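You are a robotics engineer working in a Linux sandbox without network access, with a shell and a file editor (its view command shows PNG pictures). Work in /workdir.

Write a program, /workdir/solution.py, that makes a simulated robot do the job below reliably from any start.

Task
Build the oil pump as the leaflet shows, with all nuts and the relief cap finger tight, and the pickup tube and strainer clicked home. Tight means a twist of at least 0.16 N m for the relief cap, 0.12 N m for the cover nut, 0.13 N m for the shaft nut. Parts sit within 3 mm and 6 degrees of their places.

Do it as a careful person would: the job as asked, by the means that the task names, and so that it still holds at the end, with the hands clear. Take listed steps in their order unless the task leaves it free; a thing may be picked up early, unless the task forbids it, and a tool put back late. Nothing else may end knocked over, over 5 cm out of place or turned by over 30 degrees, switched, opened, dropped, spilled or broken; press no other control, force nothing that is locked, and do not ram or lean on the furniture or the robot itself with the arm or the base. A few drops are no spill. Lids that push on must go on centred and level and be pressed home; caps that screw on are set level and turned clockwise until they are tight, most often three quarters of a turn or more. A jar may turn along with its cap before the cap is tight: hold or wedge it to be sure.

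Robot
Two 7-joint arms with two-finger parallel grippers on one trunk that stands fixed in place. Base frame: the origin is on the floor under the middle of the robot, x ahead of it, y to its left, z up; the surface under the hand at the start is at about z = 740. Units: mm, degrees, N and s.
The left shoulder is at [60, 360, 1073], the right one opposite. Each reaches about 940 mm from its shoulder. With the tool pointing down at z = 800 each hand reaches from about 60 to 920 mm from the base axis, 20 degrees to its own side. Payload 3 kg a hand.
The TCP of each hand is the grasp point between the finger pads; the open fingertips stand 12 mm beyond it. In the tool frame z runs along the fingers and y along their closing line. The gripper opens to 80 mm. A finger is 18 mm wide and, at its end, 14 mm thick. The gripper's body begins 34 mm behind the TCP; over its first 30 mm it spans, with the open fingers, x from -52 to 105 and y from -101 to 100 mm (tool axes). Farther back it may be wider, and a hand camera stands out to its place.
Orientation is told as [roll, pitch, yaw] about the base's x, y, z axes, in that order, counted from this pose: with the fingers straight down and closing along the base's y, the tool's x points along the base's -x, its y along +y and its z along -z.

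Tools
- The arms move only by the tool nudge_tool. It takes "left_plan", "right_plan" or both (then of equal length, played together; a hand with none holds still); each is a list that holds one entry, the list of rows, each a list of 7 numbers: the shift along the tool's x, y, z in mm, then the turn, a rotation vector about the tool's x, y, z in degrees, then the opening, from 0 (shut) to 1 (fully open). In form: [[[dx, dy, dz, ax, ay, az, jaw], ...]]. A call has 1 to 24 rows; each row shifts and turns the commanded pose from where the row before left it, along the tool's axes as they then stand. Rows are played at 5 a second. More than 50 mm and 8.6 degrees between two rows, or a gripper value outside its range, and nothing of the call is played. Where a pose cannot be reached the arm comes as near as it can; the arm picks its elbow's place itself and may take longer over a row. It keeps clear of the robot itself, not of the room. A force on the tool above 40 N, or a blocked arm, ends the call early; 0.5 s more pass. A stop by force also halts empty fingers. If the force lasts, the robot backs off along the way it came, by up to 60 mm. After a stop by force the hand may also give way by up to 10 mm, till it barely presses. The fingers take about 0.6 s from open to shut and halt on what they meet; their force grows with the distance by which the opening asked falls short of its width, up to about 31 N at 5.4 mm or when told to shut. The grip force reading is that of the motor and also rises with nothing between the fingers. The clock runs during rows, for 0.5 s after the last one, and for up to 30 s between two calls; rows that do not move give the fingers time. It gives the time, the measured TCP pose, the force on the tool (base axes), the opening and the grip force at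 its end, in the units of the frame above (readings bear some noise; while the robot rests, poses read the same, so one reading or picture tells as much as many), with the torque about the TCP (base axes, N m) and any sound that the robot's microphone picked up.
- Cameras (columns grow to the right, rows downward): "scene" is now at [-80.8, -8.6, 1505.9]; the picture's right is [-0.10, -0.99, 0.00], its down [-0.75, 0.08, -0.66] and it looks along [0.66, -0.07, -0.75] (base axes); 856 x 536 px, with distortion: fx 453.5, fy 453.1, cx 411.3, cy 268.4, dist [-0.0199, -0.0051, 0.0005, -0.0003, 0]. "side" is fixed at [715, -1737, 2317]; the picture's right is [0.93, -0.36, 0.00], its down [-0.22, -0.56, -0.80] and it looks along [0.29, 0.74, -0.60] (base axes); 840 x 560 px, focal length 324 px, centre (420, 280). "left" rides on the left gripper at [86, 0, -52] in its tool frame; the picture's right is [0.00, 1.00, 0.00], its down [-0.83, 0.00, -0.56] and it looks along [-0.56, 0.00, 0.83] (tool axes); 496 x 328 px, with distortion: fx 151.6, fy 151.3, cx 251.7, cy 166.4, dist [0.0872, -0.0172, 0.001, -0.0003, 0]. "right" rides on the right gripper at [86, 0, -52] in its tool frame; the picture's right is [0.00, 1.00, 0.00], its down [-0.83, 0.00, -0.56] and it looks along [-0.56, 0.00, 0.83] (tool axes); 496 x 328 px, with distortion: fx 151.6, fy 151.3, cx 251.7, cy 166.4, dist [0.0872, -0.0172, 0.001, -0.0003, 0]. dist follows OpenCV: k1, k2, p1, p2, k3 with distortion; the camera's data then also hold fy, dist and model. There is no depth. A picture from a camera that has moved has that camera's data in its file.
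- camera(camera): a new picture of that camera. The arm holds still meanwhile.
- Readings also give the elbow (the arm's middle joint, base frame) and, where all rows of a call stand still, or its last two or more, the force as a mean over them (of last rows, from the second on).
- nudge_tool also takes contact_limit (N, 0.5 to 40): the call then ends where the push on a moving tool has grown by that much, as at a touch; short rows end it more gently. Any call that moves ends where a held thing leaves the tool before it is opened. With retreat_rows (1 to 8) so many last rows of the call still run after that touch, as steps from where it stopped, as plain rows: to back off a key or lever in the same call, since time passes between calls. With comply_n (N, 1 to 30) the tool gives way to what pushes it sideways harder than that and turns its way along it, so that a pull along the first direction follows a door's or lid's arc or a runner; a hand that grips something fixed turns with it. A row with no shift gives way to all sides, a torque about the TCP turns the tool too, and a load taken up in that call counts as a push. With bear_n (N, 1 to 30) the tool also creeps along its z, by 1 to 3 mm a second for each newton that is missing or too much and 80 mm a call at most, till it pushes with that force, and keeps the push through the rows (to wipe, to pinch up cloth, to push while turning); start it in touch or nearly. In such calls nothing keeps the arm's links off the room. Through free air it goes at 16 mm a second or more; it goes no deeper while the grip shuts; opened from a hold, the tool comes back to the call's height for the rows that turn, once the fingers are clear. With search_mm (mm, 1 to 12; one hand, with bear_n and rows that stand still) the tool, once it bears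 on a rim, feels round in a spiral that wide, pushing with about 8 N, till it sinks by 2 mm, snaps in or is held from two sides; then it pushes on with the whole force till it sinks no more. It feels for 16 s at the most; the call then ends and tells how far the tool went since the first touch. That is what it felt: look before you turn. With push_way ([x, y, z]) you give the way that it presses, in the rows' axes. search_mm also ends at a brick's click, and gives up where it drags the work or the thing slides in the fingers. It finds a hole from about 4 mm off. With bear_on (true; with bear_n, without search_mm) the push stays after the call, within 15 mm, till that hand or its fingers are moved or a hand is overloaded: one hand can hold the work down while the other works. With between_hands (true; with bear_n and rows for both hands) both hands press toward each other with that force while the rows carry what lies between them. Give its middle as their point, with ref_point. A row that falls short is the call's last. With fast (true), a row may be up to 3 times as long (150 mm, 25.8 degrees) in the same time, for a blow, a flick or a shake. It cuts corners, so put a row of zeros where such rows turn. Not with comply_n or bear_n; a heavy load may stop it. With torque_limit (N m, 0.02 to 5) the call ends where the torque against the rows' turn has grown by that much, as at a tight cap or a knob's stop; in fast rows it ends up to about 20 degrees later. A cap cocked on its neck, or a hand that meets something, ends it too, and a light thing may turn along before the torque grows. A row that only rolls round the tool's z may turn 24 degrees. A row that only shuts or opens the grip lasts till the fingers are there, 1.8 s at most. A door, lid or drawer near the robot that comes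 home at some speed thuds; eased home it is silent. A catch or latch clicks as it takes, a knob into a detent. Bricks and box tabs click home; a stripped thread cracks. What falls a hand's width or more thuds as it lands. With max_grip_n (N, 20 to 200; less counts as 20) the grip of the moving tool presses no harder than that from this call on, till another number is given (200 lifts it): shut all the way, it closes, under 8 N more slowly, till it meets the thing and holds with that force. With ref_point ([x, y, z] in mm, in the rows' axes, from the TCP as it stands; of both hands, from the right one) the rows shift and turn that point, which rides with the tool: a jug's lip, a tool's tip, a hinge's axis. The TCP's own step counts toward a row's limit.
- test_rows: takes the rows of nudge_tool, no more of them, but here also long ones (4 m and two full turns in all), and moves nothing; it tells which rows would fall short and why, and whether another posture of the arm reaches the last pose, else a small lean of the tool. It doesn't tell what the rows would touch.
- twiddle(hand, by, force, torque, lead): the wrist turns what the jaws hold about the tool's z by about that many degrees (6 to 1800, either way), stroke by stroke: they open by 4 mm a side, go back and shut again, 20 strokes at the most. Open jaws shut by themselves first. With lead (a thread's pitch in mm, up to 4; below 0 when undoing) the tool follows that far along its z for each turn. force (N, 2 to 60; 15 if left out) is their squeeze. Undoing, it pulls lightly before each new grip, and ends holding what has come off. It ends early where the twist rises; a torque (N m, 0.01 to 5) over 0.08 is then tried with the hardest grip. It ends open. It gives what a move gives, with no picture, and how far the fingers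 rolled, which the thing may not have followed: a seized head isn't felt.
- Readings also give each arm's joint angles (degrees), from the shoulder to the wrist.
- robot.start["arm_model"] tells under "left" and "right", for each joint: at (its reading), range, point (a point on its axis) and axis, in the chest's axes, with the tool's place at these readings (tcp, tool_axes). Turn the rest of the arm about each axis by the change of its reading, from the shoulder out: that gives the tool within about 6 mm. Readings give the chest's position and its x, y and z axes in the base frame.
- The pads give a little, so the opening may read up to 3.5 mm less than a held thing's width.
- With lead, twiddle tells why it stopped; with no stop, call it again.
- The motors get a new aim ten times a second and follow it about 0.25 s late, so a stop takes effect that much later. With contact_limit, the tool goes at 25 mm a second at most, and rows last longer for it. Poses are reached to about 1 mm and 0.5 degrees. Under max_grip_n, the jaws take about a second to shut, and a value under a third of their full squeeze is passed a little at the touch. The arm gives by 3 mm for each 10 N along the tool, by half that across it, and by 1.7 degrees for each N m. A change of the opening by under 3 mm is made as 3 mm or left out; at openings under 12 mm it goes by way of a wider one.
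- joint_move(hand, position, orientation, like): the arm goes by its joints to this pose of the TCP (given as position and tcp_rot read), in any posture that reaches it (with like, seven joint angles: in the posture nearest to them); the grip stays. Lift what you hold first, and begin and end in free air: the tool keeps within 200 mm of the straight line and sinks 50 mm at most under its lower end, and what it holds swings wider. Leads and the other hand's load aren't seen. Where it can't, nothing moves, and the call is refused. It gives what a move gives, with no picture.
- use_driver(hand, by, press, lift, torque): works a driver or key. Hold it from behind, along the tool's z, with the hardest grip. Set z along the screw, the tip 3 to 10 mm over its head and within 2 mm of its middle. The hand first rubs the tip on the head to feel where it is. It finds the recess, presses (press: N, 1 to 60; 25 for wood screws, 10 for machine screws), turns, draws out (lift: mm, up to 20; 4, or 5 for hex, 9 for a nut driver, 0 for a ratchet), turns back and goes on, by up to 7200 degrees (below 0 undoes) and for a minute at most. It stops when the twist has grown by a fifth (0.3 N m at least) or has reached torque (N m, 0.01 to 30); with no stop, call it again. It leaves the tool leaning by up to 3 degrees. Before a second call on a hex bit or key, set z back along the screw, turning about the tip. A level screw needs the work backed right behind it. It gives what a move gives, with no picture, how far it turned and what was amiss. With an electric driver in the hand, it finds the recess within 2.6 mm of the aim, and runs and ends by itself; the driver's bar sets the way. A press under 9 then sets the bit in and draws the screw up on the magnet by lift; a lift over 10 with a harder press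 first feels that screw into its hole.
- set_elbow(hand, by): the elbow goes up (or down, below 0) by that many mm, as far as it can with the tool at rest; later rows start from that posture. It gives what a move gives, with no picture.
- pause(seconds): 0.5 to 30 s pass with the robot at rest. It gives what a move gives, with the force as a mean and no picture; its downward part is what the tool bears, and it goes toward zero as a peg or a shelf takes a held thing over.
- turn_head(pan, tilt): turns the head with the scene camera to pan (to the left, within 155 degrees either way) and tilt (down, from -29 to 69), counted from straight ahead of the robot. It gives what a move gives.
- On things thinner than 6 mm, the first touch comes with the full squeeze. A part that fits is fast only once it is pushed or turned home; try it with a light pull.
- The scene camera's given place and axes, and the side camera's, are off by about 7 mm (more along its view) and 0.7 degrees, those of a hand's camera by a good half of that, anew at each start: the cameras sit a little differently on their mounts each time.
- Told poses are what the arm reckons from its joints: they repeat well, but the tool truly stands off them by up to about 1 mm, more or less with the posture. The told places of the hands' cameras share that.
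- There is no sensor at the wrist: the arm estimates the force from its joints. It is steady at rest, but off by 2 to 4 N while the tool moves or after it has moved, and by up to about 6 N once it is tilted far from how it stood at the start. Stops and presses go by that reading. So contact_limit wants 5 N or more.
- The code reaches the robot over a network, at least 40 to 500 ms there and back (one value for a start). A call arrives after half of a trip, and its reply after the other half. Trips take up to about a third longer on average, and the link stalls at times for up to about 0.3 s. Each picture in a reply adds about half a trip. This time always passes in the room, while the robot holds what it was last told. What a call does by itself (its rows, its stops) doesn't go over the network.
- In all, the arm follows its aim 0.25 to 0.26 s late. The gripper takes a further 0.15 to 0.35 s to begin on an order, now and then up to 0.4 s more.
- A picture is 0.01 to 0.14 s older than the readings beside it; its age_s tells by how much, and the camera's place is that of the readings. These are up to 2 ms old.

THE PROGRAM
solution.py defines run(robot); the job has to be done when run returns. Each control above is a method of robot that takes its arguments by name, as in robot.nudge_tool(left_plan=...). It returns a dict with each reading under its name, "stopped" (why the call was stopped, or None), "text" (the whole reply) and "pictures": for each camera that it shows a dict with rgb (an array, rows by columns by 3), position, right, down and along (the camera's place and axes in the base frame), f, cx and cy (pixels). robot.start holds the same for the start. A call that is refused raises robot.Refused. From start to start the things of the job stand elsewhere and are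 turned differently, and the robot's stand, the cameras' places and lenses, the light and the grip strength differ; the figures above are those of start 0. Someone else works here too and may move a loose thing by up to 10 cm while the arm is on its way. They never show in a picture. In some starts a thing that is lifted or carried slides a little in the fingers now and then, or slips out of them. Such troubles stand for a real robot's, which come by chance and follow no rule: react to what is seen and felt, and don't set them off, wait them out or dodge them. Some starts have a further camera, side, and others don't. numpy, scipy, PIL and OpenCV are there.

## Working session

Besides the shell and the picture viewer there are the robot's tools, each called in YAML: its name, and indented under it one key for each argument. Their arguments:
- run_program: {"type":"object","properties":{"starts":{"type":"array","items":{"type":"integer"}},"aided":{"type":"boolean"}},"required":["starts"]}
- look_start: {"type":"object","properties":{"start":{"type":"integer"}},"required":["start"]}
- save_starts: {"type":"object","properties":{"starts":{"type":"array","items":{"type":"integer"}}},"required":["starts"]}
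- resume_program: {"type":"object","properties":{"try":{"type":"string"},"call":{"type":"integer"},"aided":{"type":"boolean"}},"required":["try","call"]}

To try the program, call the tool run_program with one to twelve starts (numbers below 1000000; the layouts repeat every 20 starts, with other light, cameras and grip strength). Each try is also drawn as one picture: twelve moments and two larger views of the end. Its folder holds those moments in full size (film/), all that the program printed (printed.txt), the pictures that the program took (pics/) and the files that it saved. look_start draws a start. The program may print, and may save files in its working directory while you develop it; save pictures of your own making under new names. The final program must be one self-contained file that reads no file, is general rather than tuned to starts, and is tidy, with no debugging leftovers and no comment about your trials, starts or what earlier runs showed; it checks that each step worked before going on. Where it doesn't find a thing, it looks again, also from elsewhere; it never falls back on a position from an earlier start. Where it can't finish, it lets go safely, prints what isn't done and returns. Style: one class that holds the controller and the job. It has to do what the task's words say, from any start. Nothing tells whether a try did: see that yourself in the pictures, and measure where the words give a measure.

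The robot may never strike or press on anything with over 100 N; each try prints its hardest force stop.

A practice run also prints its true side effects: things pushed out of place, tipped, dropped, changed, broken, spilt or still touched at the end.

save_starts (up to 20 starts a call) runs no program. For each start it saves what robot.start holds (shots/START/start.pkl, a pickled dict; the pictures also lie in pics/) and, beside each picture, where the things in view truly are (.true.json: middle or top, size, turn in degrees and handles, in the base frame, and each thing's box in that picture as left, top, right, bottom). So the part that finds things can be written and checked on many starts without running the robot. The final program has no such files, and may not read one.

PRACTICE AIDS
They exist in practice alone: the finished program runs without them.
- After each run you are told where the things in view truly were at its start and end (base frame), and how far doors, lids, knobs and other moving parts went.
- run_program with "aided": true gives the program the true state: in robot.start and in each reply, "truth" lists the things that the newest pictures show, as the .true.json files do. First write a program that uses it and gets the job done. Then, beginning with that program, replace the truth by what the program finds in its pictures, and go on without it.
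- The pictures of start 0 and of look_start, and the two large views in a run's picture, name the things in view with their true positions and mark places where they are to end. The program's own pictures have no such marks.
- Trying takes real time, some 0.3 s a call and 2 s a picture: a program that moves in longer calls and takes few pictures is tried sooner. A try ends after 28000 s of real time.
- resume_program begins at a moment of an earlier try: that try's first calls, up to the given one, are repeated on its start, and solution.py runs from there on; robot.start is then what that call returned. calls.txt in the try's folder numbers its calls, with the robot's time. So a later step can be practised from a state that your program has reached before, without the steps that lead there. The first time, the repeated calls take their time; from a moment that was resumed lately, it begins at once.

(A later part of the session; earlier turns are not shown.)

```bash
cd /workdir; cat src/60_plan.py src/70_control.py
```

```text
# --------------------------------------------------------------------------- where the parts go

def seat(name, place, foot, entry, top=None, period=10, sweeps=(0,), keyed=0.0, drop=0.0, thread=0.0, twist=0.0,
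         clicks=False):
    """A part's place in the body's frame.

    foot, entry, top: the heights of its foot when it is home, where the fit begins and over all that it must pass.
    period: the turn between two ways to put it in. sweeps: the clockwise turns for which the hand wants room.
    keyed: the height of its foot at which it goes further only if it is turned the right way.
    drop: how far it sinks by itself. thread: how far it is screwed down, to a twist (N m).
    """
    pieces = [piece + [*place, foot] for piece in KINDS[name].shape]
    return Record(name=name, place=place, foot=foot, entry=entry, top=top or entry, period=period, sweeps=sweeps,
                  keyed=keyed, drop=drop, thread=thread, twist=twist, clicks=clicks, pieces=pieces)


PITCH = 1.5
BULKY = ("cover", "tube", "strainer")  # in the hand, these hide the pump from its camera
SCREWED = {"period": 5, "sweeps": (240, 180, 120, 60)}
SEATS = [
    *(seat("dowel", place, 754, FACE) for place in DOWEL_HOLES),
    seat("short gear", SHORT_SHAFT, 745, 772.3, FACE),
    seat("long gear", LONG_SHAFT, 745, 772.3, FACE, sweeps=(50,), keyed=769),
    seat("plunger", RELIEF, 744, 790.1, drop=30),
    seat("spring", RELIEF, 770, 790.1),
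    seat("relief cap", RELIEF, 781, 790.1, 806, thread=6.0, twist=0.16, **SCREWED),
    seat("cover", (0, 0), 780.5, 803, 845, period=360, drop=8),
    seat("bush", LONG_SHAFT, 786, 830, 845),
    seat("bush", SHORT_SHAFT, 786, 811),
    *(seat("cover nut", place, 790.4, 803, thread=8.6, twist=0.12, **SCREWED) for place in STUDS),
    seat("drive gear", LONG_SHAFT, 812, 845, sweeps=(200,), keyed=830),
    seat("shaft nut", LONG_SHAFT, 831.6, 845, thread=9.4, twist=0.13, **SCREWED),
    seat("tube", PORT, 791, 808, 822, clicks=True),
    seat("strainer", PORT, 863, 873, clicks=True),
]


def top_of(part):
    return np.vstack(pieces_of(part))[:, 2].max()


def grips(part):
    """The poses at which a part can be taken, each with a cost for its lean or for missing a nut's flats."""
    if part.tilt % 180:
        leans = itertools.product(range(-30, 56, 5), (0, -12, 12, -24, 24))
        return [((pitch / 40) ** 2 + abs(roll) / 4, pose) for pitch, roll in leans for yaw in turns_to(part.yaw, 180)
                for pose in [grip_pose(part, yaw, pitch, roll)] if bite(in_hand(part, pose)) > 2.5]
    yaws = turns_to(part.yaw + part.kind.across, part.kind.flats)
    if part.tilt:
        return [((pitch / 40) ** 2, grip_pose(part, yaw, pitch)) for pitch in range(-29, 56, 6) for yaw in yaws]
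    leans = itertools.product((0, -8, 8, -16, 16, -26, 26), (0, -5, 5), (0, 15, 30, 45) if part.kind.flats == 60 else (0,))
    return [(0.3 * abs(pitch) + 1.5 * abs(roll) + 9 * (skew > 0), grip_pose(part, yaw + skew, pitch, roll))
            for pitch, roll, skew in leans for yaw in yaws]


def awkwardness(part, solids):
    """How hard it is for either hand to take a part; infinite where neither can. solids gives each hand's obstacles."""
    points, least = gripper_points(part.kind.opening), np.inf
    for (lean, pose), hand in itertools.product(sorted(grips(part), key=lambda grip: grip[0]), HANDS):
        if lean + 0.5 < least and strain(hand, pose) < np.inf:
            least = min(least, lean + crowding(points, pose, solids[hand]))
    return least


def in_hand(part, pose):
    """A part in the frame of a tool that has taken it at a pose; the pads set it along and midway between them."""
    own = axes_of(pose).T @ part.axes
    up = own[:, 2] * [1, 0, 1] / np.linalg.norm(own[::2, 2])
    ahead = np.cross(np.cross(up, UP) if part.tilt else own[:, 1], up)
    ahead /= np.linalg.norm(ahead)
    axes = np.column_stack([ahead, np.cross(up, ahead), up])
    hold = axes_of(pose).T @ (part.foot + part.axes @ part.kind.hold - pose[:3]) * [1, 0, 1]
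    return Record(**{**vars(part), "foot": hold - axes @ part.kind.hold, "axes": axes})


def bite(held):
    """How far the pads reach past the axis of a part that they have taken as it lay."""
    return np.abs(held.axes[:, 0]) @ [9, 0, 12] - held.axes[:, 0] @ held.foot


def put_pose(held, goal):
    """The tool's pose that brings a held part to a goal."""
    axes = goal.axes @ held.axes.T
    return pose_with(goal.foot - axes @ held.foot, axes)


def swivel(pose, pivot, yaw):
    """A pose turned to another yaw about the upright through a pivot."""
    return pose_at(pivot + about_z(yaw - pose[3]) @ (pose[:3] - pivot), yaw, *pose[4:])


def put_near(held, goal, yaw):
    """The tool's pose, of about this yaw, that brings a held part to a goal."""
    put = put_pose(held, goal)
    return swivel(put, middle_of(goal), yaw + wrap(put[3] - yaw, goal.period))


def goal_for(part, period=10, sweeps=(0,), lean=58.5):
    """Where a part is to be put, but for whole periods of turn; the tool may lean by so much there."""
    return Record(**vars(part), period=period, sweeps=sweeps, most_lean=lean)


def righting(part):
    """The tilt at which a fallen part is let go, so that it settles one stage nearer to how it is fitted from."""
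    if part.tilt == 180:
        return 108
    if part.name == "tube":
        return part.kind.lies[0]
    return round(bearing([part.kind.height / 2, part.kind.shape[0][0, 0]]) / 2) * (part.tilt > 0 and "gear" not in part.name)


def goals_at(name, spot, tilt):
    """The ways in which a part can be put on a spot of the bench at a tilt."""
    if tilt == 0 and name != "cover":
        return [goal_for(make_part(name, spot))]
    return [goal_for(make_part(name, spot, yaw, tilt), 360) for yaw in (180, 135, 225, 90, 270, 0)]


def best_put(hand, held, goal, solids, known):
    """The cost, the pose and the sweep of the best way to bring a held part to a goal; known caches the crowding."""
    first, best = put_pose(held, goal), (np.inf, None, 0)
    if np.abs(first[4:]).max() > goal.most_lean:
        return best
    points = np.vstack([gripper_points(held.kind.release), finger_points(held.kind.width)])
    poses, costs = [swivel(first, middle_of(goal), yaw) for yaw in turns_to(first[3], goal.period)], []
    for pose in poses:
        cost, key = strain(hand, pose), tuple(np.rint(pose))
        if cost < np.inf and key not in known:
            known[key] = crowding(points, pose, solids)
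        costs.append(cost + known.get(key, 0.0) + (abs(pose[4]) / 40) ** 2)
    for sweep in goal.sweeps:
        count = sweep // goal.period
        for last in range(count, len(poses)):
            cost = max(costs[last - count:last + 1]) + 120 / (sweep or np.inf)
            best = min(best, (cost, poses[last], sweep), key=lambda way: way[0])
    return best


def plan_move(hands, part, goal, solids):
    """The best way for a hand to take a part and bring it to a goal, or None. solids gives each hand's obstacles."""
    picks = [(lean + strain(hand, pose), lean, hand, pose) for lean, pose in grips(part) for hand in hands]
    points, own = gripper_points(part.kind.opening), [solid(piece, -3) for piece in pieces_of(part)]
    best, known = Record(cost=np.inf), {}
    for cost, lean, hand, pick in sorted(picks, key=lambda pick: pick[0]):
        if cost >= best.cost:
            break
        cost += crowding(points, pick, solids[hand])
        if cost < best.cost and crowding(HAND_SKIN, pick, own) < np.inf:
            more, put, sweep = best_put(hand, in_hand(part, pick), goal, solids[hand], known)
            cost += more + (0 if put is None else abs(put[3] - pick[3]) / 600)
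            if cost < best.cost:
                best = Record(cost=cost, lean=lean, part=part, hand=hand, pick=pick, put=put, sweep=sweep, goal=goal)
    return best if best.cost < np.inf else None


def leads_on(goal, home, solids):
    """Whether a part that is put at a goal on the bench can be taken further from there."""
    if goal.tilt not in (0, *goal.kind.lies):
        return True
    if righting(goal) < goal.tilt:
        return any(plan_move(HANDS, goal, step, solids) for step in goals_at(goal.name, middle_of(goal), righting(goal)))
    onward = plan_move(HANDS, goal, home, solids)
    return onward is not None and onward.lean <= 2


def bracing(holder, shaft, yaw, solids):
    """How one hand's shut fingertips, from this yaw, keep the drive gear from turning while the other turns the nut.

    The hands lean apart, so that their wrists have room. Gives the cost and the poses at which both begin.
    """
    turner, axes = HANDS[holder == "left"], tool_axes(yaw, -58)
    brace = pose_at(at_height(shaft, 822) - 33 * heading(yaw) - 12 * axes[:, 2], yaw, -58)
    start = pose_at(at_height(shaft, 850), wrap(yaw + 180) + 30, -20)
    cost = strain(holder, brace) + sum(crowding(HAND_SKIN, shifted(brace, -back * axes[:, 2]), solids) for back in (0, 25))
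    solids = solids + [hull(piece @ axes.T + brace[:3]) for piece in HAND_PIECES + finger_pieces(0)]
    cost += max(strain(turner, pose) + crowding(gripper_points(33), pose, solids)
                for pose in (yawed(start, -turn) for turn in (0, 30, 60)))
    return Record(cost=cost + abs(abs(yaw) - 90) / 10, holder=holder, turner=turner, brace=brace, start=start)

# --------------------------------------------------------------------------- the controller and the job

class Mishap(Exception):
    """A step did not work out; it can be tried again."""


class PumpBuilder:
    """Drives the robot and builds the pump."""

    def __init__(self, robot):
        self.robot, self.state = robot, robot.start
        self.aim = {hand: self.pose(hand) for hand in HANDS}
        self.opening = dict.fromkeys(HANDS, 80.0)
        self.mount = {hand: np.zeros(6) for hand in HANDS}
        self.held = dict.fromkeys(HANDS)
        self.parked, self.rest_angles, self.sounds, self.troubled = set(), {}, "", False
        self.body = self.bench = self.lost_at = self.begun = None
        self.walls, self.loose, self.fitted = [], [], 0
        self.patterns = itertools.cycle([((320, 480, 630, 780), 90, 70), ((280, 430, 580, 730), -90, 0),
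                                         ((360, 520, 680, 830), 0, 130)])

    # ----------------------------------------------------------------------- moving

    def call(self, control, **arguments):
        """Runs a control that gives readings and returns why it was stopped, if it was."""
        self.state = getattr(self.robot, control)(**arguments)
        self.sounds += str(self.state.get("heard", ""))
        return self.state["stopped"] or ("out of reach" if "out of reach" in self.state["text"] else None)

    def reading(self, hand, name):
        return np.array(self.state[f"{hand}_{name}"], float)

    def pose(self, hand):
        place, (roll, pitch, yaw) = self.reading(hand, "position"), self.reading(hand, "tcp_rot")
        wrist = bearing(place - shoulder(hand)) + SIDE[hand] * self.reading(hand, "joint angles")[6]
        return np.array([*place, wrist + wrap(yaw - wrist), pitch, roll])

    def play(self, hand, legs, step=45.0, turn=8.0, **options):
        """Takes a hand along legs, each a pose and an opening, and returns why it was stopped, if it was.

        Rows count from the commanded pose, so that is kept as the hand's aim.
        """
        self.parked.discard(hand)
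        stops = [(self.aim[hand], None)]
        for goal, opening in legs:
            stops += [(pose, opening) for pose in steps_along([stops[-1][0], goal], step, turn)[1:] or [goal]]
        for first in range(0, len(stops) - 1, 24):
            batch = stops[first:first + 25]
            rows = [row_between(a, b, opening) for (a, _), (b, opening) in zip(batch, batch[1:])]
            stopped = self.call("nudge_tool", **{f"{hand}_plan": [rows]}, **options)
            self.aim[hand], self.opening[hand] = batch[-1]
            if "on the row's line" in self.state["text"]:
                self.aim[hand] = nearest_between(batch[0][0], batch[-1][0], self.pose(hand))
            elif stopped:
                self.aim[hand] = self.pose(hand)
            if self.held[hand] and self.reading(hand, "grip_width") < self.held[hand].kind.width / 2:
                self.lost_at, self.held[hand] = self.pose(hand)[:3], None
                raise Mishap("it slipped out of the fingers")
            if stopped:
                return stopped
        return None

    def move(self, hand, *poses, opening=None, **options):
        opening = self.opening[hand] if opening is None else opening
        corners = steps_along([self.aim[hand], *poses], 1e4, 1e4)
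        return self.play(hand, [(pose, opening) for pose in corners[1:] or corners], **options)

    def shift(self, hand, vector, **options):
        return self.move(hand, shifted(self.aim[hand], vector), **options)

    def lower(self, hand, z):
        """Lowers a hand gently to a height, or till it touches something."""
        return self.move(hand, lifted(self.aim[hand], z), step=2, contact_limit=7)

    def trim(self, hand, share):
        """Takes a share of the gap between a free hand and its aim for a drift of the commanded pose."""
        self.aim[hand] = shifted(self.aim[hand], share * (self.pose(hand) - self.aim[hand])[:3])

    def set_jaws(self, hand, opening):
        self.move(hand, opening=opening)

    def turn_of(self, part):
        """The number of the first empty seat that takes a part."""
        return next((n for n in range(self.fitted, len(SEATS)) if SEATS[n].name == part.name), len(SEATS))

    def pump_pieces(self, turn=None):
        """The pieces of the pump, as it is now or as it will be at a later seat's turn."""
        pieces = BODY_PIECES + [piece for seat in SEATS[:turn or self.fitted] for piece in seat.pieces]
        return [] if self.body is None else [placed(self.body, piece) for piece in pieces]

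    def obstacles(self, hand, but=(), turn=0):
        """The solids that a hand has to keep clear of, now or at a later turn; among them is the other hand at rest."""
        resting = hull(block((200, -440 * SIDE[hand], 985), (400, -680 * SIDE[hand], 1400)))
        parts = [part for part in self.loose if self.turn_of(part) >= turn and all(part is not other for other in but)]
        return ([resting] + self.walls + [solid(piece) for piece in self.pump_pieces(turn)]
                + [solid(piece, 1.5) for part in parts for piece in pieces_of(part)])

    def outline(self, hand, opening=None):
        """Points on a gripper and on what it holds, in the tool's frame."""
        if self.held[hand]:
            return np.vstack([gripper_points(self.held[hand].kind.width), skin(pieces_of(self.held[hand]), 6)])
        return gripper_points(max(self.opening[hand], opening or 0))

    def route(self, hand, goal, opening=None):
        """The poses of a short, clear way: up as far as need be, round the shoulder, and down."""
        start, points, solids = self.aim[hand], self.outline(hand, opening), self.obstacles(hand)
        heights = np.arange(min(start[2], goal[2]), 1040, 20)
        if apart(start, goal) > 130 and self.loose:
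            solids.append(solid(block((0, -1000, TABLE), (1200, 1000, max(map(top_of, self.loose))))))
        for least, pull, z in itertools.product((10, 2), (0, 70, 160), heights):
            ends = [lifted(end, max(z, end[2])) for end in (start, goal)]
            way = [ends[0], *swing(hand, *ends, pull), ends[1]]
            path = steps_along(way, 20, 10)
            if (all(strain(hand, pose) < np.inf for pose in path if np.abs(pose - start).max() > 10)
                    and all(gaps(points, pose, solids).min() >= least for pose in [path[-1], *path])):
                return [*way, goal]
        return None

    def travel(self, hand, goal, opening=None):
        """Takes a hand to a pose through free air, once the other hand is at rest."""
        self.park(HANDS[hand == "left"])
        self.follow(hand, self.route(hand, goal, opening), opening)

    def follow(self, hand, way, opening=None):
        stopped = self.move(hand, *way, opening=opening) if way else "no clear way"
        if stopped:
            raise Mishap(f"the {hand} arm did not arrive: {stopped}")
        gap = self.pose(hand) - self.aim[hand]
        gap[3:] = wrap(gap[3:]) * (np.abs(wrap(gap[3:])).max() > 0.8)
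        if np.linalg.norm(gap[:3]) > 3 or gap[3:].any():
            self.aim[hand] = self.aim[hand] + gap
            self.move(hand, way[-1])
        self.trim(hand, 0.25)
        if abs(self.reading(hand, "joint angles")[2]) > 30 and abs(way[-1][4]) < 10:
            self.call("set_elbow", hand=hand, by=100)

    def park(self, hand):
        """Takes a hand to its side, out of the other's way, and its arm back to its usual posture."""
        if hand in self.parked:
            return
        rest = pose_at((340, 560 * SIDE[hand], 1000), 0)
        self.follow(hand, self.route(hand, rest))
        angles = self.rest_angles.setdefault(hand, self.reading(hand, "joint angles"))
        if np.abs(self.reading(hand, "joint angles") - angles).max() > 20:
            self.call("joint_move", hand=hand, position=rest[:3].tolist(), orientation=[0, 0, 0], like=angles.tolist())
            self.aim[hand] = rest
        self.parked.add(hand)

    # ----------------------------------------------------------------------- looking

    def look(self, hand):
        pose, load = self.pose(hand), self.held[hand]
        view = make_view(self.robot.camera(camera=hand)["pictures"][hand], axes_of(pose))
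        view.tcp, view.hand = pose[:3], hand
        remount(view, self.mount[hand])
        hide_gripper(view, self.reading(hand, "grip_width"), pieces_of(load) if load else ())
        add_colour_maps(view)
        if rack_among(self.loose):
            discount_rack(view, rack_among(self.loose))
        return view

    def look_at(self, hand, place, height, yaw, back=0.0, opening=None):
        """A picture from as near as there is room to this height over a place, this yaw and this far back."""
        self.park(HANDS[hand == "left"])
        points, solids, poses = self.outline(hand, opening), self.obstacles(hand), []
        for turn, further, higher in sorted(itertools.product(range(-270, 271, 15), range(0, 200, 15), range(0, 130, 15)),
                                            key=lambda change: 0.25 * abs(change[0]) + change[1] + 0.9 * change[2]):
            camera = place + (height + higher) * UP - (back + further) * heading(yaw + turn)
            poses.append(pose_at(camera - tool_axes(yaw + turn) @ CAMERA, yaw + turn))
        clear = (pose for pose in poses if strain(hand, pose) < 1.3 and gaps(points, pose, solids).min() > 11)
        for way in filter(None, (self.route(hand, pose, opening) for pose in itertools.islice(clear, 12))):
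            self.follow(hand, way, opening)
            return self.look(hand)
        return None
```

```bash
cd /workdir; cat src/75_find.py
```

```text
    def scan(self, places, turn=0):
        """Pictures of the bench from above these places, each taken by the hand of that side, turned inward by turn."""
        hands = [HANDS[int(y < -100)] for _, y in places]
        views = [self.look_at(hand, np.array([x, y, TABLE]), 240, -SIDE[hand] * (90 if x > 700 else turn), opening=0)
                 for hand, (x, y) in sorted(zip(hands, places), key=lambda stop: stop[0] in self.parked)]
        return [view for view in views if view]

    def scan_rows(self, rows, shift=0, turn=0):
        columns = enumerate((420, 210, 0, -200, -410, -620))
        return self.scan([(x, y + shift) for column, y in columns for x in rows[::(-1) ** column]], turn)

    def map_room(self, views):
        self.bench, (leaflet, *boxes) = map_bench(views)
        self.walls = [solid(leaflet, 3)] + [solid(box, 15) for box in boxes]

    def calibrate_cameras(self, views):
        """Finds the body and, from its gasket, how each hand's camera sits on its mount."""
        guesses, tried = [find_gasket(view, (600, -100), (330, 450)) for view in views], []
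        for _ in range(4):
            for hand in HANDS:
                self.park(hand)
            scene = add_colour_maps(make_view(self.robot.camera(camera="scene")["pictures"]["scene"]))
            guesses.append(find_gasket(scene, (600, -100), (330, 450)))
            self.body = max(guesses, key=lambda guess: guess[1] - sum(apart(guess[0], at) < 30 for at in tried))[0]
            centre, shares = at_height(self.body, FACE), []
            tried.append(centre)
            for hand in sorted(HANDS, key=lambda hand: apart(shoulder(hand), centre)):
                yaw = bearing(centre - shoulder(hand))
                close = [self.look_at(hand, centre, height, yaw + turn, back)
                         for turn, height, back in ((0, 200, 0), (0, 130, 90), (80, 130, 30), (-80, 130, 30))]
                close = [view for view in close if view]
                if not close:
                    break
                start = max((find_gasket(view, centre, (140, 140)) for view in close), key=lambda guess: guess[1])[0]
                self.mount[hand], found, share = calibrate(close, self.body if shares else start)
                if share < 0.6:
                    break
                self.body = self.body if shares else found
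                shares.append(share)
            if len(shares) == len(HANDS):
                return
        raise Mishap("the pump's body was not found")

    def survey(self):
        """Finds the body, the bench's free room and the parts."""
        views = self.scan_rows((300, 450))
        self.map_room(views)
        self.calibrate_cameras(views[1::3])
        for view in views:
            remount(view, self.mount[view.hand])
        views += self.scan_rows((605, 760))
        self.map_room(views)
        self.update_map(views)
        for part in [part for part in self.loose if part.score < (0.5 if part.tilt else 0.42) and part.name != "rack"]:
            self.lose(part)
            self.search()
        if len(self.loose) < len(SEATS) + 1:
            self.search()

    def update_map(self, views):
        """Adds to the map those parts that it lacks and that the views show."""
        wanted = ["rack"] + [seat.name for seat in SEATS[self.fitted:]]
        for part in self.loose:
            wanted.remove(part.name)
        self.loose = find_parts(views, wanted, self.loose, self.pump_pieces(), self.bench)

    def forget(self, part):
        self.loose = [other for other in self.loose if other is not part]

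    def lose(self, part):
        self.forget(part)
        self.lost_at = middle_of(part)

    def search(self):
        """Looks for what the map lacks, round the place where a part was lost or, failing that, all over the bench."""
        count, near, self.lost_at = len(self.loose), self.lost_at, None
        if near is not None:
            self.update_map(self.scan([near[:2] + way for way in ((-150, 80), (-150, -80), (0, -80), (0, 80))]))
        if len(self.loose) == count:
            views = self.scan_rows(*next(self.patterns))
            self.loose = [part for part in self.loose if match_part(views_of(views, part.foot, 4), part, 6).score > 0.25]
            self.update_map(views)

    def inspect(self, hand, part, yaw):
        """A part as it shows from close above; it takes the place of the roughly known one on the map."""
        sort, top = part.kind, at_height(middle_of(part), top_of(part))
        view = self.look_at(hand, top, 70 + 0.7 * sort.radius, yaw, 10 + 0.4 * sort.radius, sort.opening)
        self.forget(part)
        found = recognise(view, part, self.loose) if view else part
        if found.score < (0.3 if apart(middle_of(found), top) < 7 else 0.45):
            self.lose(part)
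            raise Mishap("it is no longer where it was seen")
        self.loose.append(found)
        return found

    def locate_body(self, hand, yaw):
        """Measures where the body stands now, by its gasket or by the cover on it."""
        names = [seat.name for seat in SEATS[:self.fitted]]
        for height, turn, reach in ((130, 0, 0), (130, 60, 0), (200, -60, 130), (200, 0, 130)):
            view = self.look_at(hand, at_height(self.body, FACE), height + 70 * ("tube" in names), yaw + turn, 45)
            if view is None:
                continue
            if "cover" in names:
                found, share = covered_pose(view, self.body, reach, SEATS[names.index("cover") + 1:self.fitted])
            else:
                found, share = gasket_pose(view, self.body, reach)
            if share > (0.3 if "tube" in names else 0.5):
                self.body = found
                return
        raise Mishap("the pump's body was not found")
```

```bash
cd /workdir; cat src/80_job.py
```

```text
    # ----------------------------------------------------------------------- taking and setting down

    def seat_goal(self, seat):
        """Where a part is held when it is home, or when it is let go to sink home by itself."""
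        part = make_part(seat.name, placed(self.body, [*seat.place, 0]), self.body[2], 0, seat.foot + seat.drop)
        return goal_for(part, seat.period, seat.sweeps, 1 if seat.thread else 58.5 if seat.name == "tube" else 27)

    def free_spots(self, part, near):
        """Places on the bench with room all round for a part, those first that are near and easy to reach."""
        cells = survey_grid(TABLE)[::15, ::15][ndimage.binary_erosion(self.bench, iterations=45)[::15, ::15]]
        things = [self.pump_pieces()] + [pieces_of(other) for other in self.loose if other is not part]
        cells = [cell for cell in cells if not any(covers(thing, cell, part.kind.radius + 45) for thing in things)]
        costs = [apart(cell, near) / 300 + sum(min(strain(hand, pose_at(cell + 30 * UP, 0)), 2) for hand in HANDS)
                 + sum(covers(thing, cell, part.kind.radius + 80) for thing in things) / 2 for cell in cells]
        spots_found = []
        for index in np.argsort(costs):
            if all(apart(cells[index], other) > 70 for other in spots_found):
                spots_found.append(cells[index])
        return spots_found[:8]

    def stopovers(self, part, near):
        """Goals on the bench for a part: first those that right it, then those that only give it more room."""
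        tilts = [righting(part)] + [tilt for tilt in part.kind.lies if righting(part) < tilt <= part.tilt]
        for tilt, spot in itertools.product(tilts, self.free_spots(part, near)):
            yield from goals_at(part.name, spot, tilt)

    def room(self, but, turn=0):
        return {hand: self.obstacles(hand, but, turn) for hand in HANDS}

    def next_move(self, part, hands=HANDS):
        """The plan that takes a part to its seat or to a better place on the bench.

        It goes to the bench if it is not its turn, if it may lie propped on something, or to spare a leaning grip.
        """
        turn = self.turn_of(part)
        solids, later, home = self.room([part]), self.room([part], turn), self.seat_goal(SEATS[turn])
        propped = part.tilt and any(covers(pieces_of(other), along_axis(part, height), 10) for other in self.loose
                                    if other is not part for height in (0, part.kind.height))
        plan = plan_move(hands, part, home, solids) if turn == self.fitted and not propped else None
        if plan is None or plan.lean > 2:
            for goal in self.stopovers(part, middle_of(part)):
                relay = plan_move(hands, part, goal, solids)
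                if relay and (plan is None or relay.lean < plan.lean) and leads_on(goal, home, later):
                    return Record(**vars(relay), direct=False)
        return plan and Record(**vars(plan), direct=True)

    def best_move(self, parts):
        """The plan for the one of these parts that is easiest to move on, or None."""
        return min(filter(None, map(self.next_move, parts)), key=lambda plan: (not plan.direct, plan.cost), default=None)

    def choose(self, seat):
        """The next move on the way to filling a seat.

        Parts that the growing pump would hem in are moved aside first, and so are those that block the wanted one.
        """
        if self.lost_at is not None or not any(part.name == seat.name for part in self.loose):
            self.search()
        due = [part for part in self.loose if part.name == seat.name]
        later = [part for part in self.loose if self.fitted < self.turn_of(part) < len(SEATS)]
        hemmed = (part for part in later if apart(middle_of(part), self.body) < 220
                  and awkwardness(part, self.room([part], self.turn_of(part))) > awkwardness(part, self.room([part])) + 2)
        blocking = (other for other in later if any(apart(middle_of(part), middle_of(other)) < 160
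                                                    and awkwardness(part, self.room([part, other])) < np.inf for part in due))
        plan = self.best_move(hemmed) or self.best_move(due) or self.best_move(blocking)
        if plan is None:
            for part in due:
                self.lose(part)
            raise Mishap("there is no way to take it" if due else "it was not found")
        return plan

    def fetch(self, seat):
        """Takes up the part for a seat, by way of the bench if need be, and returns the plan for putting it in."""
        for _ in range(7):
            plan = self.choose(seat)
            if plan.direct and seat.name in BULKY:
                self.locate_body(plan.hand, plan.put[3])
            for sure in (False, True):
                plan = self.next_move(self.inspect(plan.hand, plan.part, plan.pick[3]), [plan.hand])
                if plan is None or self.hover(plan) or sure:
                    break
            if plan:
                self.grasp(plan)
                if plan.direct:
                    return plan
                self.set_down(plan.hand, plan.goal, plan.put[3])
        raise Mishap("there is no way to take it")

    def hover(self, plan):
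        """Takes the open hand over a part and tells whether the part is still there."""
        part = plan.part
        self.travel(plan.hand, shifted(plan.pick, (top_of(part) + 29 - plan.pick[2]) * UP), part.kind.opening)
        found = match_part([self.look(plan.hand)], part, 12)
        return found.score > 0.3 and apart(found.foot, part.foot) < 3

    def grasp(self, plan):
        hand, part, pick = plan.hand, plan.part, plan.pick
        if self.move(hand, pick, step=5, contact_limit=8) and self.pose(hand)[2] > pick[2] + 2:
            self.lose(part)
            raise Mishap("the fingers met something on their way down")
        self.set_jaws(hand, 0)
        if not -2.5 < self.reading(hand, "grip_width") - part.kind.width < (8 if part.tilt or plan.lean > 2 else 2.5):
            self.set_jaws(hand, part.kind.opening)
            self.lose(part)
            raise Mishap("the fingers did not close on it")
        self.forget(part)
        self.held[hand] = in_hand(part, pose_at(self.pose(hand)[:3], *pick[3:]))

    def release(self, hand, part):
        self.held[hand] = None
        if self.opening[hand] == 0:
            self.set_jaws(hand, KINDS[part.name].release)

    def set_down(self, hand, goal, yaw):
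        """Stands or lays the part in a hand on the bench."""
        put = put_near(self.held[hand], goal, yaw)
        self.travel(hand, shifted(put, 22 * UP))
        self.lower(hand, put[2] - 4)
        axes = axes_of(put) @ self.held[hand].axes
        self.loose.append(make_part(goal.name, middle_of(goal), bearing(axes[:, 0] + axes[:, 2]), goal.tilt))
        self.release(hand, goal)
        self.shift(hand, 45 * UP, step=12)
        if goal.tilt not in (0, *goal.kind.lies):
            self.lose(self.loose[-1])

    def recover(self, hand):
        """Frees a hand after a mishap; what it holds goes back on the bench."""
        if not self.held[hand] and self.opening[hand] == 0 and self.reading(hand, "grip_width") > 5:
            self.set_jaws(hand, min(self.reading(hand, "grip_width") + 11, 80))
        if self.pose(hand)[2] < 900:
            self.shift(hand, 45 * UP, step=8)
        if self.held[hand]:
            self.begun, solids = None, self.obstacles(hand)
            for goal in self.stopovers(self.held[hand], self.pose(hand)):
                put = best_put(hand, self.held[hand], goal, solids, {})[1]
                if put is not None:
                    self.set_down(hand, goal, put[3])
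                    return
            raise Mishap("there is no room to set it down")

    # ----------------------------------------------------------------------- fitting

    def feel_for_hole(self, hand):
        """Lets the part in a hand feel round for its hole; tells whether it sank or is held from two sides."""
        start = self.pose(hand)
        self.play(hand, [(self.aim[hand], 0)] * 3, bear_n=10, search_mm=3.5, push_way=(-axes_of(start)[2]).tolist())
        self.aim[hand] = self.pose(hand)
        return self.pose(hand)[2] < start[2] - 1.5 or apart(self.pose(hand), start) < 1.2

    def wind_down(self, hand, put, sweep):
        """Turns a gear to and fro under a light push till it sinks into mesh, or over the flats of its shaft."""
        touch, pivot = self.aim[hand], self.aim[hand][:3] + axes_of(self.aim[hand]) @ self.held[hand].foot
        steps = np.linspace(0, sweep, sweep // 25 + 1)
        for turn in steps[1:] if put[3] - touch[3] < sweep / 2 else steps[-2::-1]:
            self.move(hand, shifted(swivel(touch, pivot, put[3] - turn), -3.5 * UP), turn=4)
            if self.pose(hand)[2] < touch[2] - 2.2:
                return
        self.move(hand, lifted(self.aim[hand], self.pose(hand)[2] + 2))

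    def insert(self, hand, seat, put, sweep):
        """Lowers the part in a hand into its place, as far as it goes without force."""
        end, in_hole = put[2] + seat.thread, False
        self.move(hand, shifted(put, (seat.entry + 4 - seat.foot - seat.drop) * UP), step=4, contact_limit=7)
        for attempt in range(6):
            self.lower(hand, end - 2.5 * (not seat.drop))
            left = self.pose(hand)[2] - end
            if left < (1.5 if seat.thread else 3.5) or (in_hole and left < (13 if seat.clicks else 7)):
                return
            if seat.keyed and attempt % 3 < 2 and left < seat.keyed - seat.foot + 6:
                self.wind_down(hand, put, sweep)
            else:
                in_hole = self.feel_for_hole(hand)
        raise Mishap("it did not go in")

    def feel_top(self, hand, seat):
        """Sets the fingertips on a part that the hand has let go, and returns how far above its seat it stands."""
        sort, start = KINDS[seat.name], self.aim[hand]
        place = placed(self.body, [*seat.place, seat.foot + sort.crown + 12.3])
        opening, solids = (sort.width - 8) * (sort.width > 20), self.obstacles(hand)
        points = gripper_points(opening)
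        poses = [pose_at(place, start[3] + turn, pitch) for pitch in (0, start[4]) for turn in (0, 30, -30, 60, -60)]
        touch = min(poses, key=lambda pose: strain(hand, pose) + crowding(points, pose, solids)
                    + np.abs(pose - start)[3] / 20 + abs(pose[4]) / 4)
        touch[2] += 9 * np.sin(np.radians(abs(touch[4])))
        above = shifted(touch, 12 * UP)
        self.play(hand, [(lifted(start, above[2]), self.opening[hand]), (above, self.opening[hand])])
        self.set_jaws(hand, opening)
        self.lower(hand, touch[2] - 5)
        return self.pose(hand)[2] - touch[2]

    def press_home(self, hand, most):
        """Pushes down, by no more than most, till something clicks or the push is a firm one, and eases off."""
        start = self.pose(hand)[2]
        for _ in range(int(most / 2) + 6):
            if ("snap" in self.sounds or self.pose(hand)[2] < start - most or self.shift(hand, -2 * UP)
                    or self.reading(hand, "contact_force")[2] > 31):
                break
        self.move(hand, lifted(self.aim[hand], self.pose(hand)[2]))

    def push_home(self, hand, seat):
        """Lets go of a part in its place and makes sure that it is home."""
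        if seat.clicks:
            self.press_home(hand, 9)
        self.release(hand, seat)
        if seat.drop > KINDS[seat.name].height:
            return
        proud = self.feel_top(hand, seat)
        if proud > 1.5 or (seat.clicks and "snap" not in self.sounds):
            before = self.pose(hand)[2]
            self.press_home(hand, proud + 3)
            proud -= before - self.pose(hand)[2]
        self.begun.proud = proud
        self.shift(hand, 15 * UP, step=8)
        if abs(proud) > 3 or (seat.clicks and "snap" not in self.sounds):
            raise Mishap(f"it stands {proud:.0f} mm off its seat")

    def take_again(self, seat):
        """Grips the part anew that was left in its place before it was home."""
        plan, sort = self.begun, KINDS[seat.name]
        self.locate_body(plan.hand, plan.put[3])
        plan.put = put_near(plan.held, self.seat_goal(seat), plan.put[3])
        grip = shifted(plan.put, max(plan.proud, 0) * UP)
        self.travel(plan.hand, lifted(grip, max(grip[2], seat.foot + sort.height) + 30), sort.release)
        self.move(plan.hand, grip, step=4, contact_limit=7)
        self.set_jaws(plan.hand, 0)
        if self.reading(plan.hand, "grip_width") < sort.width - 3:
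            self.begun, self.lost_at = None, grip[:3] if self.lost_at is None else self.lost_at
            raise Mishap("it is not in its place")
        self.lost_at = None

    def fit(self, seat):
        """Brings a part to its seat, or goes on with one that was left there, and makes sure that it is home."""
        fresh = self.begun is None
        if fresh:
            plan = self.fetch(seat)
            if seat.name not in BULKY:
                self.locate_body(plan.hand, plan.put[3])
            plan.held, plan.proud, self.sounds = self.held[plan.hand], 0.0, ""
            plan.put = put_near(plan.held, self.seat_goal(seat), plan.put[3])
            self.travel(plan.hand, shifted(plan.put, (seat.top + 12 - seat.foot - seat.drop) * UP))
            self.begun = plan
        else:
            plan = self.begun
            self.take_again(seat)
        if fresh or not seat.thread:
            self.held[plan.hand] = plan.held
            self.insert(plan.hand, seat, plan.put, plan.sweep)
        if seat.thread:
            self.screw(plan.hand, seat, plan.put, plan.sweep, fresh)
        else:
            self.push_home(plan.hand, seat)
        self.begun = None

    # ----------------------------------------------------------------------- screwing

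    def run_down(self, hand, seat, put, sweep, next_yaw):
        """Starts a nut on its thread and spins it to a little short of its seat, with its flats set for the next yaw.

        The strokes give way to the side force, so that the hand finds the thread's axis, which is returned.
        """
        def turned_on(pose, angle):
            return shifted(yawed(pose, -angle), -PITCH * angle / 360 * UP)

        total, jaw = (seat.thread / PITCH - 0.15) * 360, KINDS[seat.name].release
        total -= (total - put[3] + next_yaw) % 60
        axis = self.pose(hand)[:3] + axes_of(put) @ self.held[hand].foot
        pressed = pose_at(self.aim[hand][:3] - 3 * UP, put[3])
        self.move(hand, pressed, turned_on(pressed, sweep), turn=12)
        self.held[hand] = None
        for done in np.arange(sweep, total - 1, sweep):
            axis = axis + 0.07 * np.clip(self.reading(hand, "contact_force"), -10, 10)
            start = pose_at(at_height(axis, put[2] + seat.thread - PITCH * done / 360 + 1), put[3])
            end = turned_on(start, min(sweep, total - done))
            self.play(hand, [(self.aim[hand], jaw), (start, jaw), (start, 0), (end, 0)], 1, 24, torque_limit=0.6)
            self.trim(hand, 0.3 * UP)
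            if self.reading(hand, "grip_width") < KINDS[seat.name].width - 3:
                raise Mishap("it has come off its thread")
        return axis

    def tighten(self, hand, seat, start, sweep, strokes, bracing=None):
        """Turns a nut in short steps from a start pose on, till it is tight.

        It is tight once it has thrice held its twist with some to spare, or its corners force the fingers apart.
        The twist is the fall of the wrist's moment as the fingers open.
        """
        sort, narrowest, firm = KINDS[seat.name], np.inf, 0
        for _ in range(strokes):
            self.move(hand, start, opening=sort.release, **({} if start[4] else {"step": 1, "turn": 24}))
            self.trim(hand, 0.7 * UP)
            slack = self.reading(hand, "moment")[2]
            for turn in range(12, sweep + 1, 12):
                if bracing:
                    self.brace(bracing)
                shut = [(yawed(start, 12 - turn), 0)] * (self.opening[hand] > 0)
                self.play(hand, shut + [(yawed(start, -turn), 0)])
                wider = self.reading(hand, "grip_width") - sort.width
                if wider < -3:
                    raise Mishap("it has come off its thread")
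                narrowest = min(narrowest, wider)
                forced = narrowest < 0.8 and narrowest + 0.45 < wider < sort.width / 6
                if firm or forced or self.reading(hand, "moment")[2] - slack > seat.twist:
                    self.call("pause", seconds=0.5)
                    loaded = self.reading(hand, "moment")[2]
                    self.set_jaws(hand, sort.release)
                    slack = self.reading(hand, "moment")[2]
                    firm = firm + 1 if loaded - slack > 1.4 * seat.twist else 0
                    if firm == 3 or (forced and loaded - slack > 0.7 * seat.twist):
                        return
            if self.opening[hand] == 0:
                self.set_jaws(hand, sort.release)
        raise Mishap("it did not get tight")

    def brace(self, way):
        """Presses the holder's fingertips against the drive gear, unless they still press on it."""
        holder, inward = way.holder, axes_of(way.brace)[:, 2]
        if self.reading(holder, "contact_force") @ inward > -12:
            self.move(holder, shifted(way.brace, -10 * inward), step=5, contact_limit=10)
            self.trim(holder, 0.7)
            self.move(holder, shifted(way.brace, -8 * inward), shifted(way.brace, 6 * inward), step=2, contact_limit=6)
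            self.play(holder, [(self.aim[holder], 0)] * 3, bear_n=20, bear_on=True)

    def screw(self, hand, seat, put, sweep, fresh):
        """Screws a nut tight; a fresh one is still at the top of its thread."""
        way = self.plan_bracing() if seat.name == "shaft nut" else None
        axis = self.run_down(hand, seat, put, sweep, way.start[3] if way else put[3]) if fresh else put[:3]
        self.release(hand, seat)
        if way is None:
            self.tighten(hand, seat, pose_at(at_height(axis, put[2] + 0.3), put[3]), sweep, 3 * 360 // sweep)
            return
        back = shifted(way.brace, -40 * axes_of(way.brace)[:, 2])
        self.travel(way.holder, back, 0)
        try:
            self.brace(way)
            self.follow(way.turner, self.route(way.turner, shifted(way.start, 25 * UP), 33), 33)
            self.tighten(way.turner, seat, way.start, 60, 18, way)
        finally:
            self.set_jaws(way.turner, 33)
            self.park(way.turner)
            self.follow(way.holder, [back])

    def plan_bracing(self):
        shaft = placed(self.body, [*LONG_SHAFT, 0])
        way = min((bracing(holder, shaft, -yaw * SIDE[holder], self.obstacles(holder))
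                   for holder in HANDS for yaw in range(60, 121, 10)), key=lambda way: way.cost)
        if way.cost == np.inf:
            raise Mishap("there is no room to hold the drive gear")
        return way

    # ----------------------------------------------------------------------- the job

    def attempt(self, step, name):
        """Tries a step several times, with both hands freed after each mishap; tells whether it worked."""
        for _ in range(9):
            try:
                for hand in set(HANDS) - self.parked if self.troubled else ():
                    self.recover(hand)
                self.troubled = False
                step()
                return True
            except (Mishap, self.robot.Refused) as trouble:
                self.troubled = True
                print(f"{name}: {trouble}")
        return False

    def build(self):
        if self.attempt(self.survey, "survey"):
            for seat in SEATS:
                if not self.attempt(functools.partial(self.fit, seat), seat.name):
                    break
                self.fitted += 1
        for hand in sorted(HANDS, key=lambda hand: hand in self.parked):
            self.attempt(functools.partial(self.park, hand), f"{hand} arm")
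        left = [seat.name for seat in SEATS[self.fitted:]]
        print("Not fitted: " + ", ".join(left) if left else "The pump is built.")


def run(robot):
    PumpBuilder(robot).build()
```

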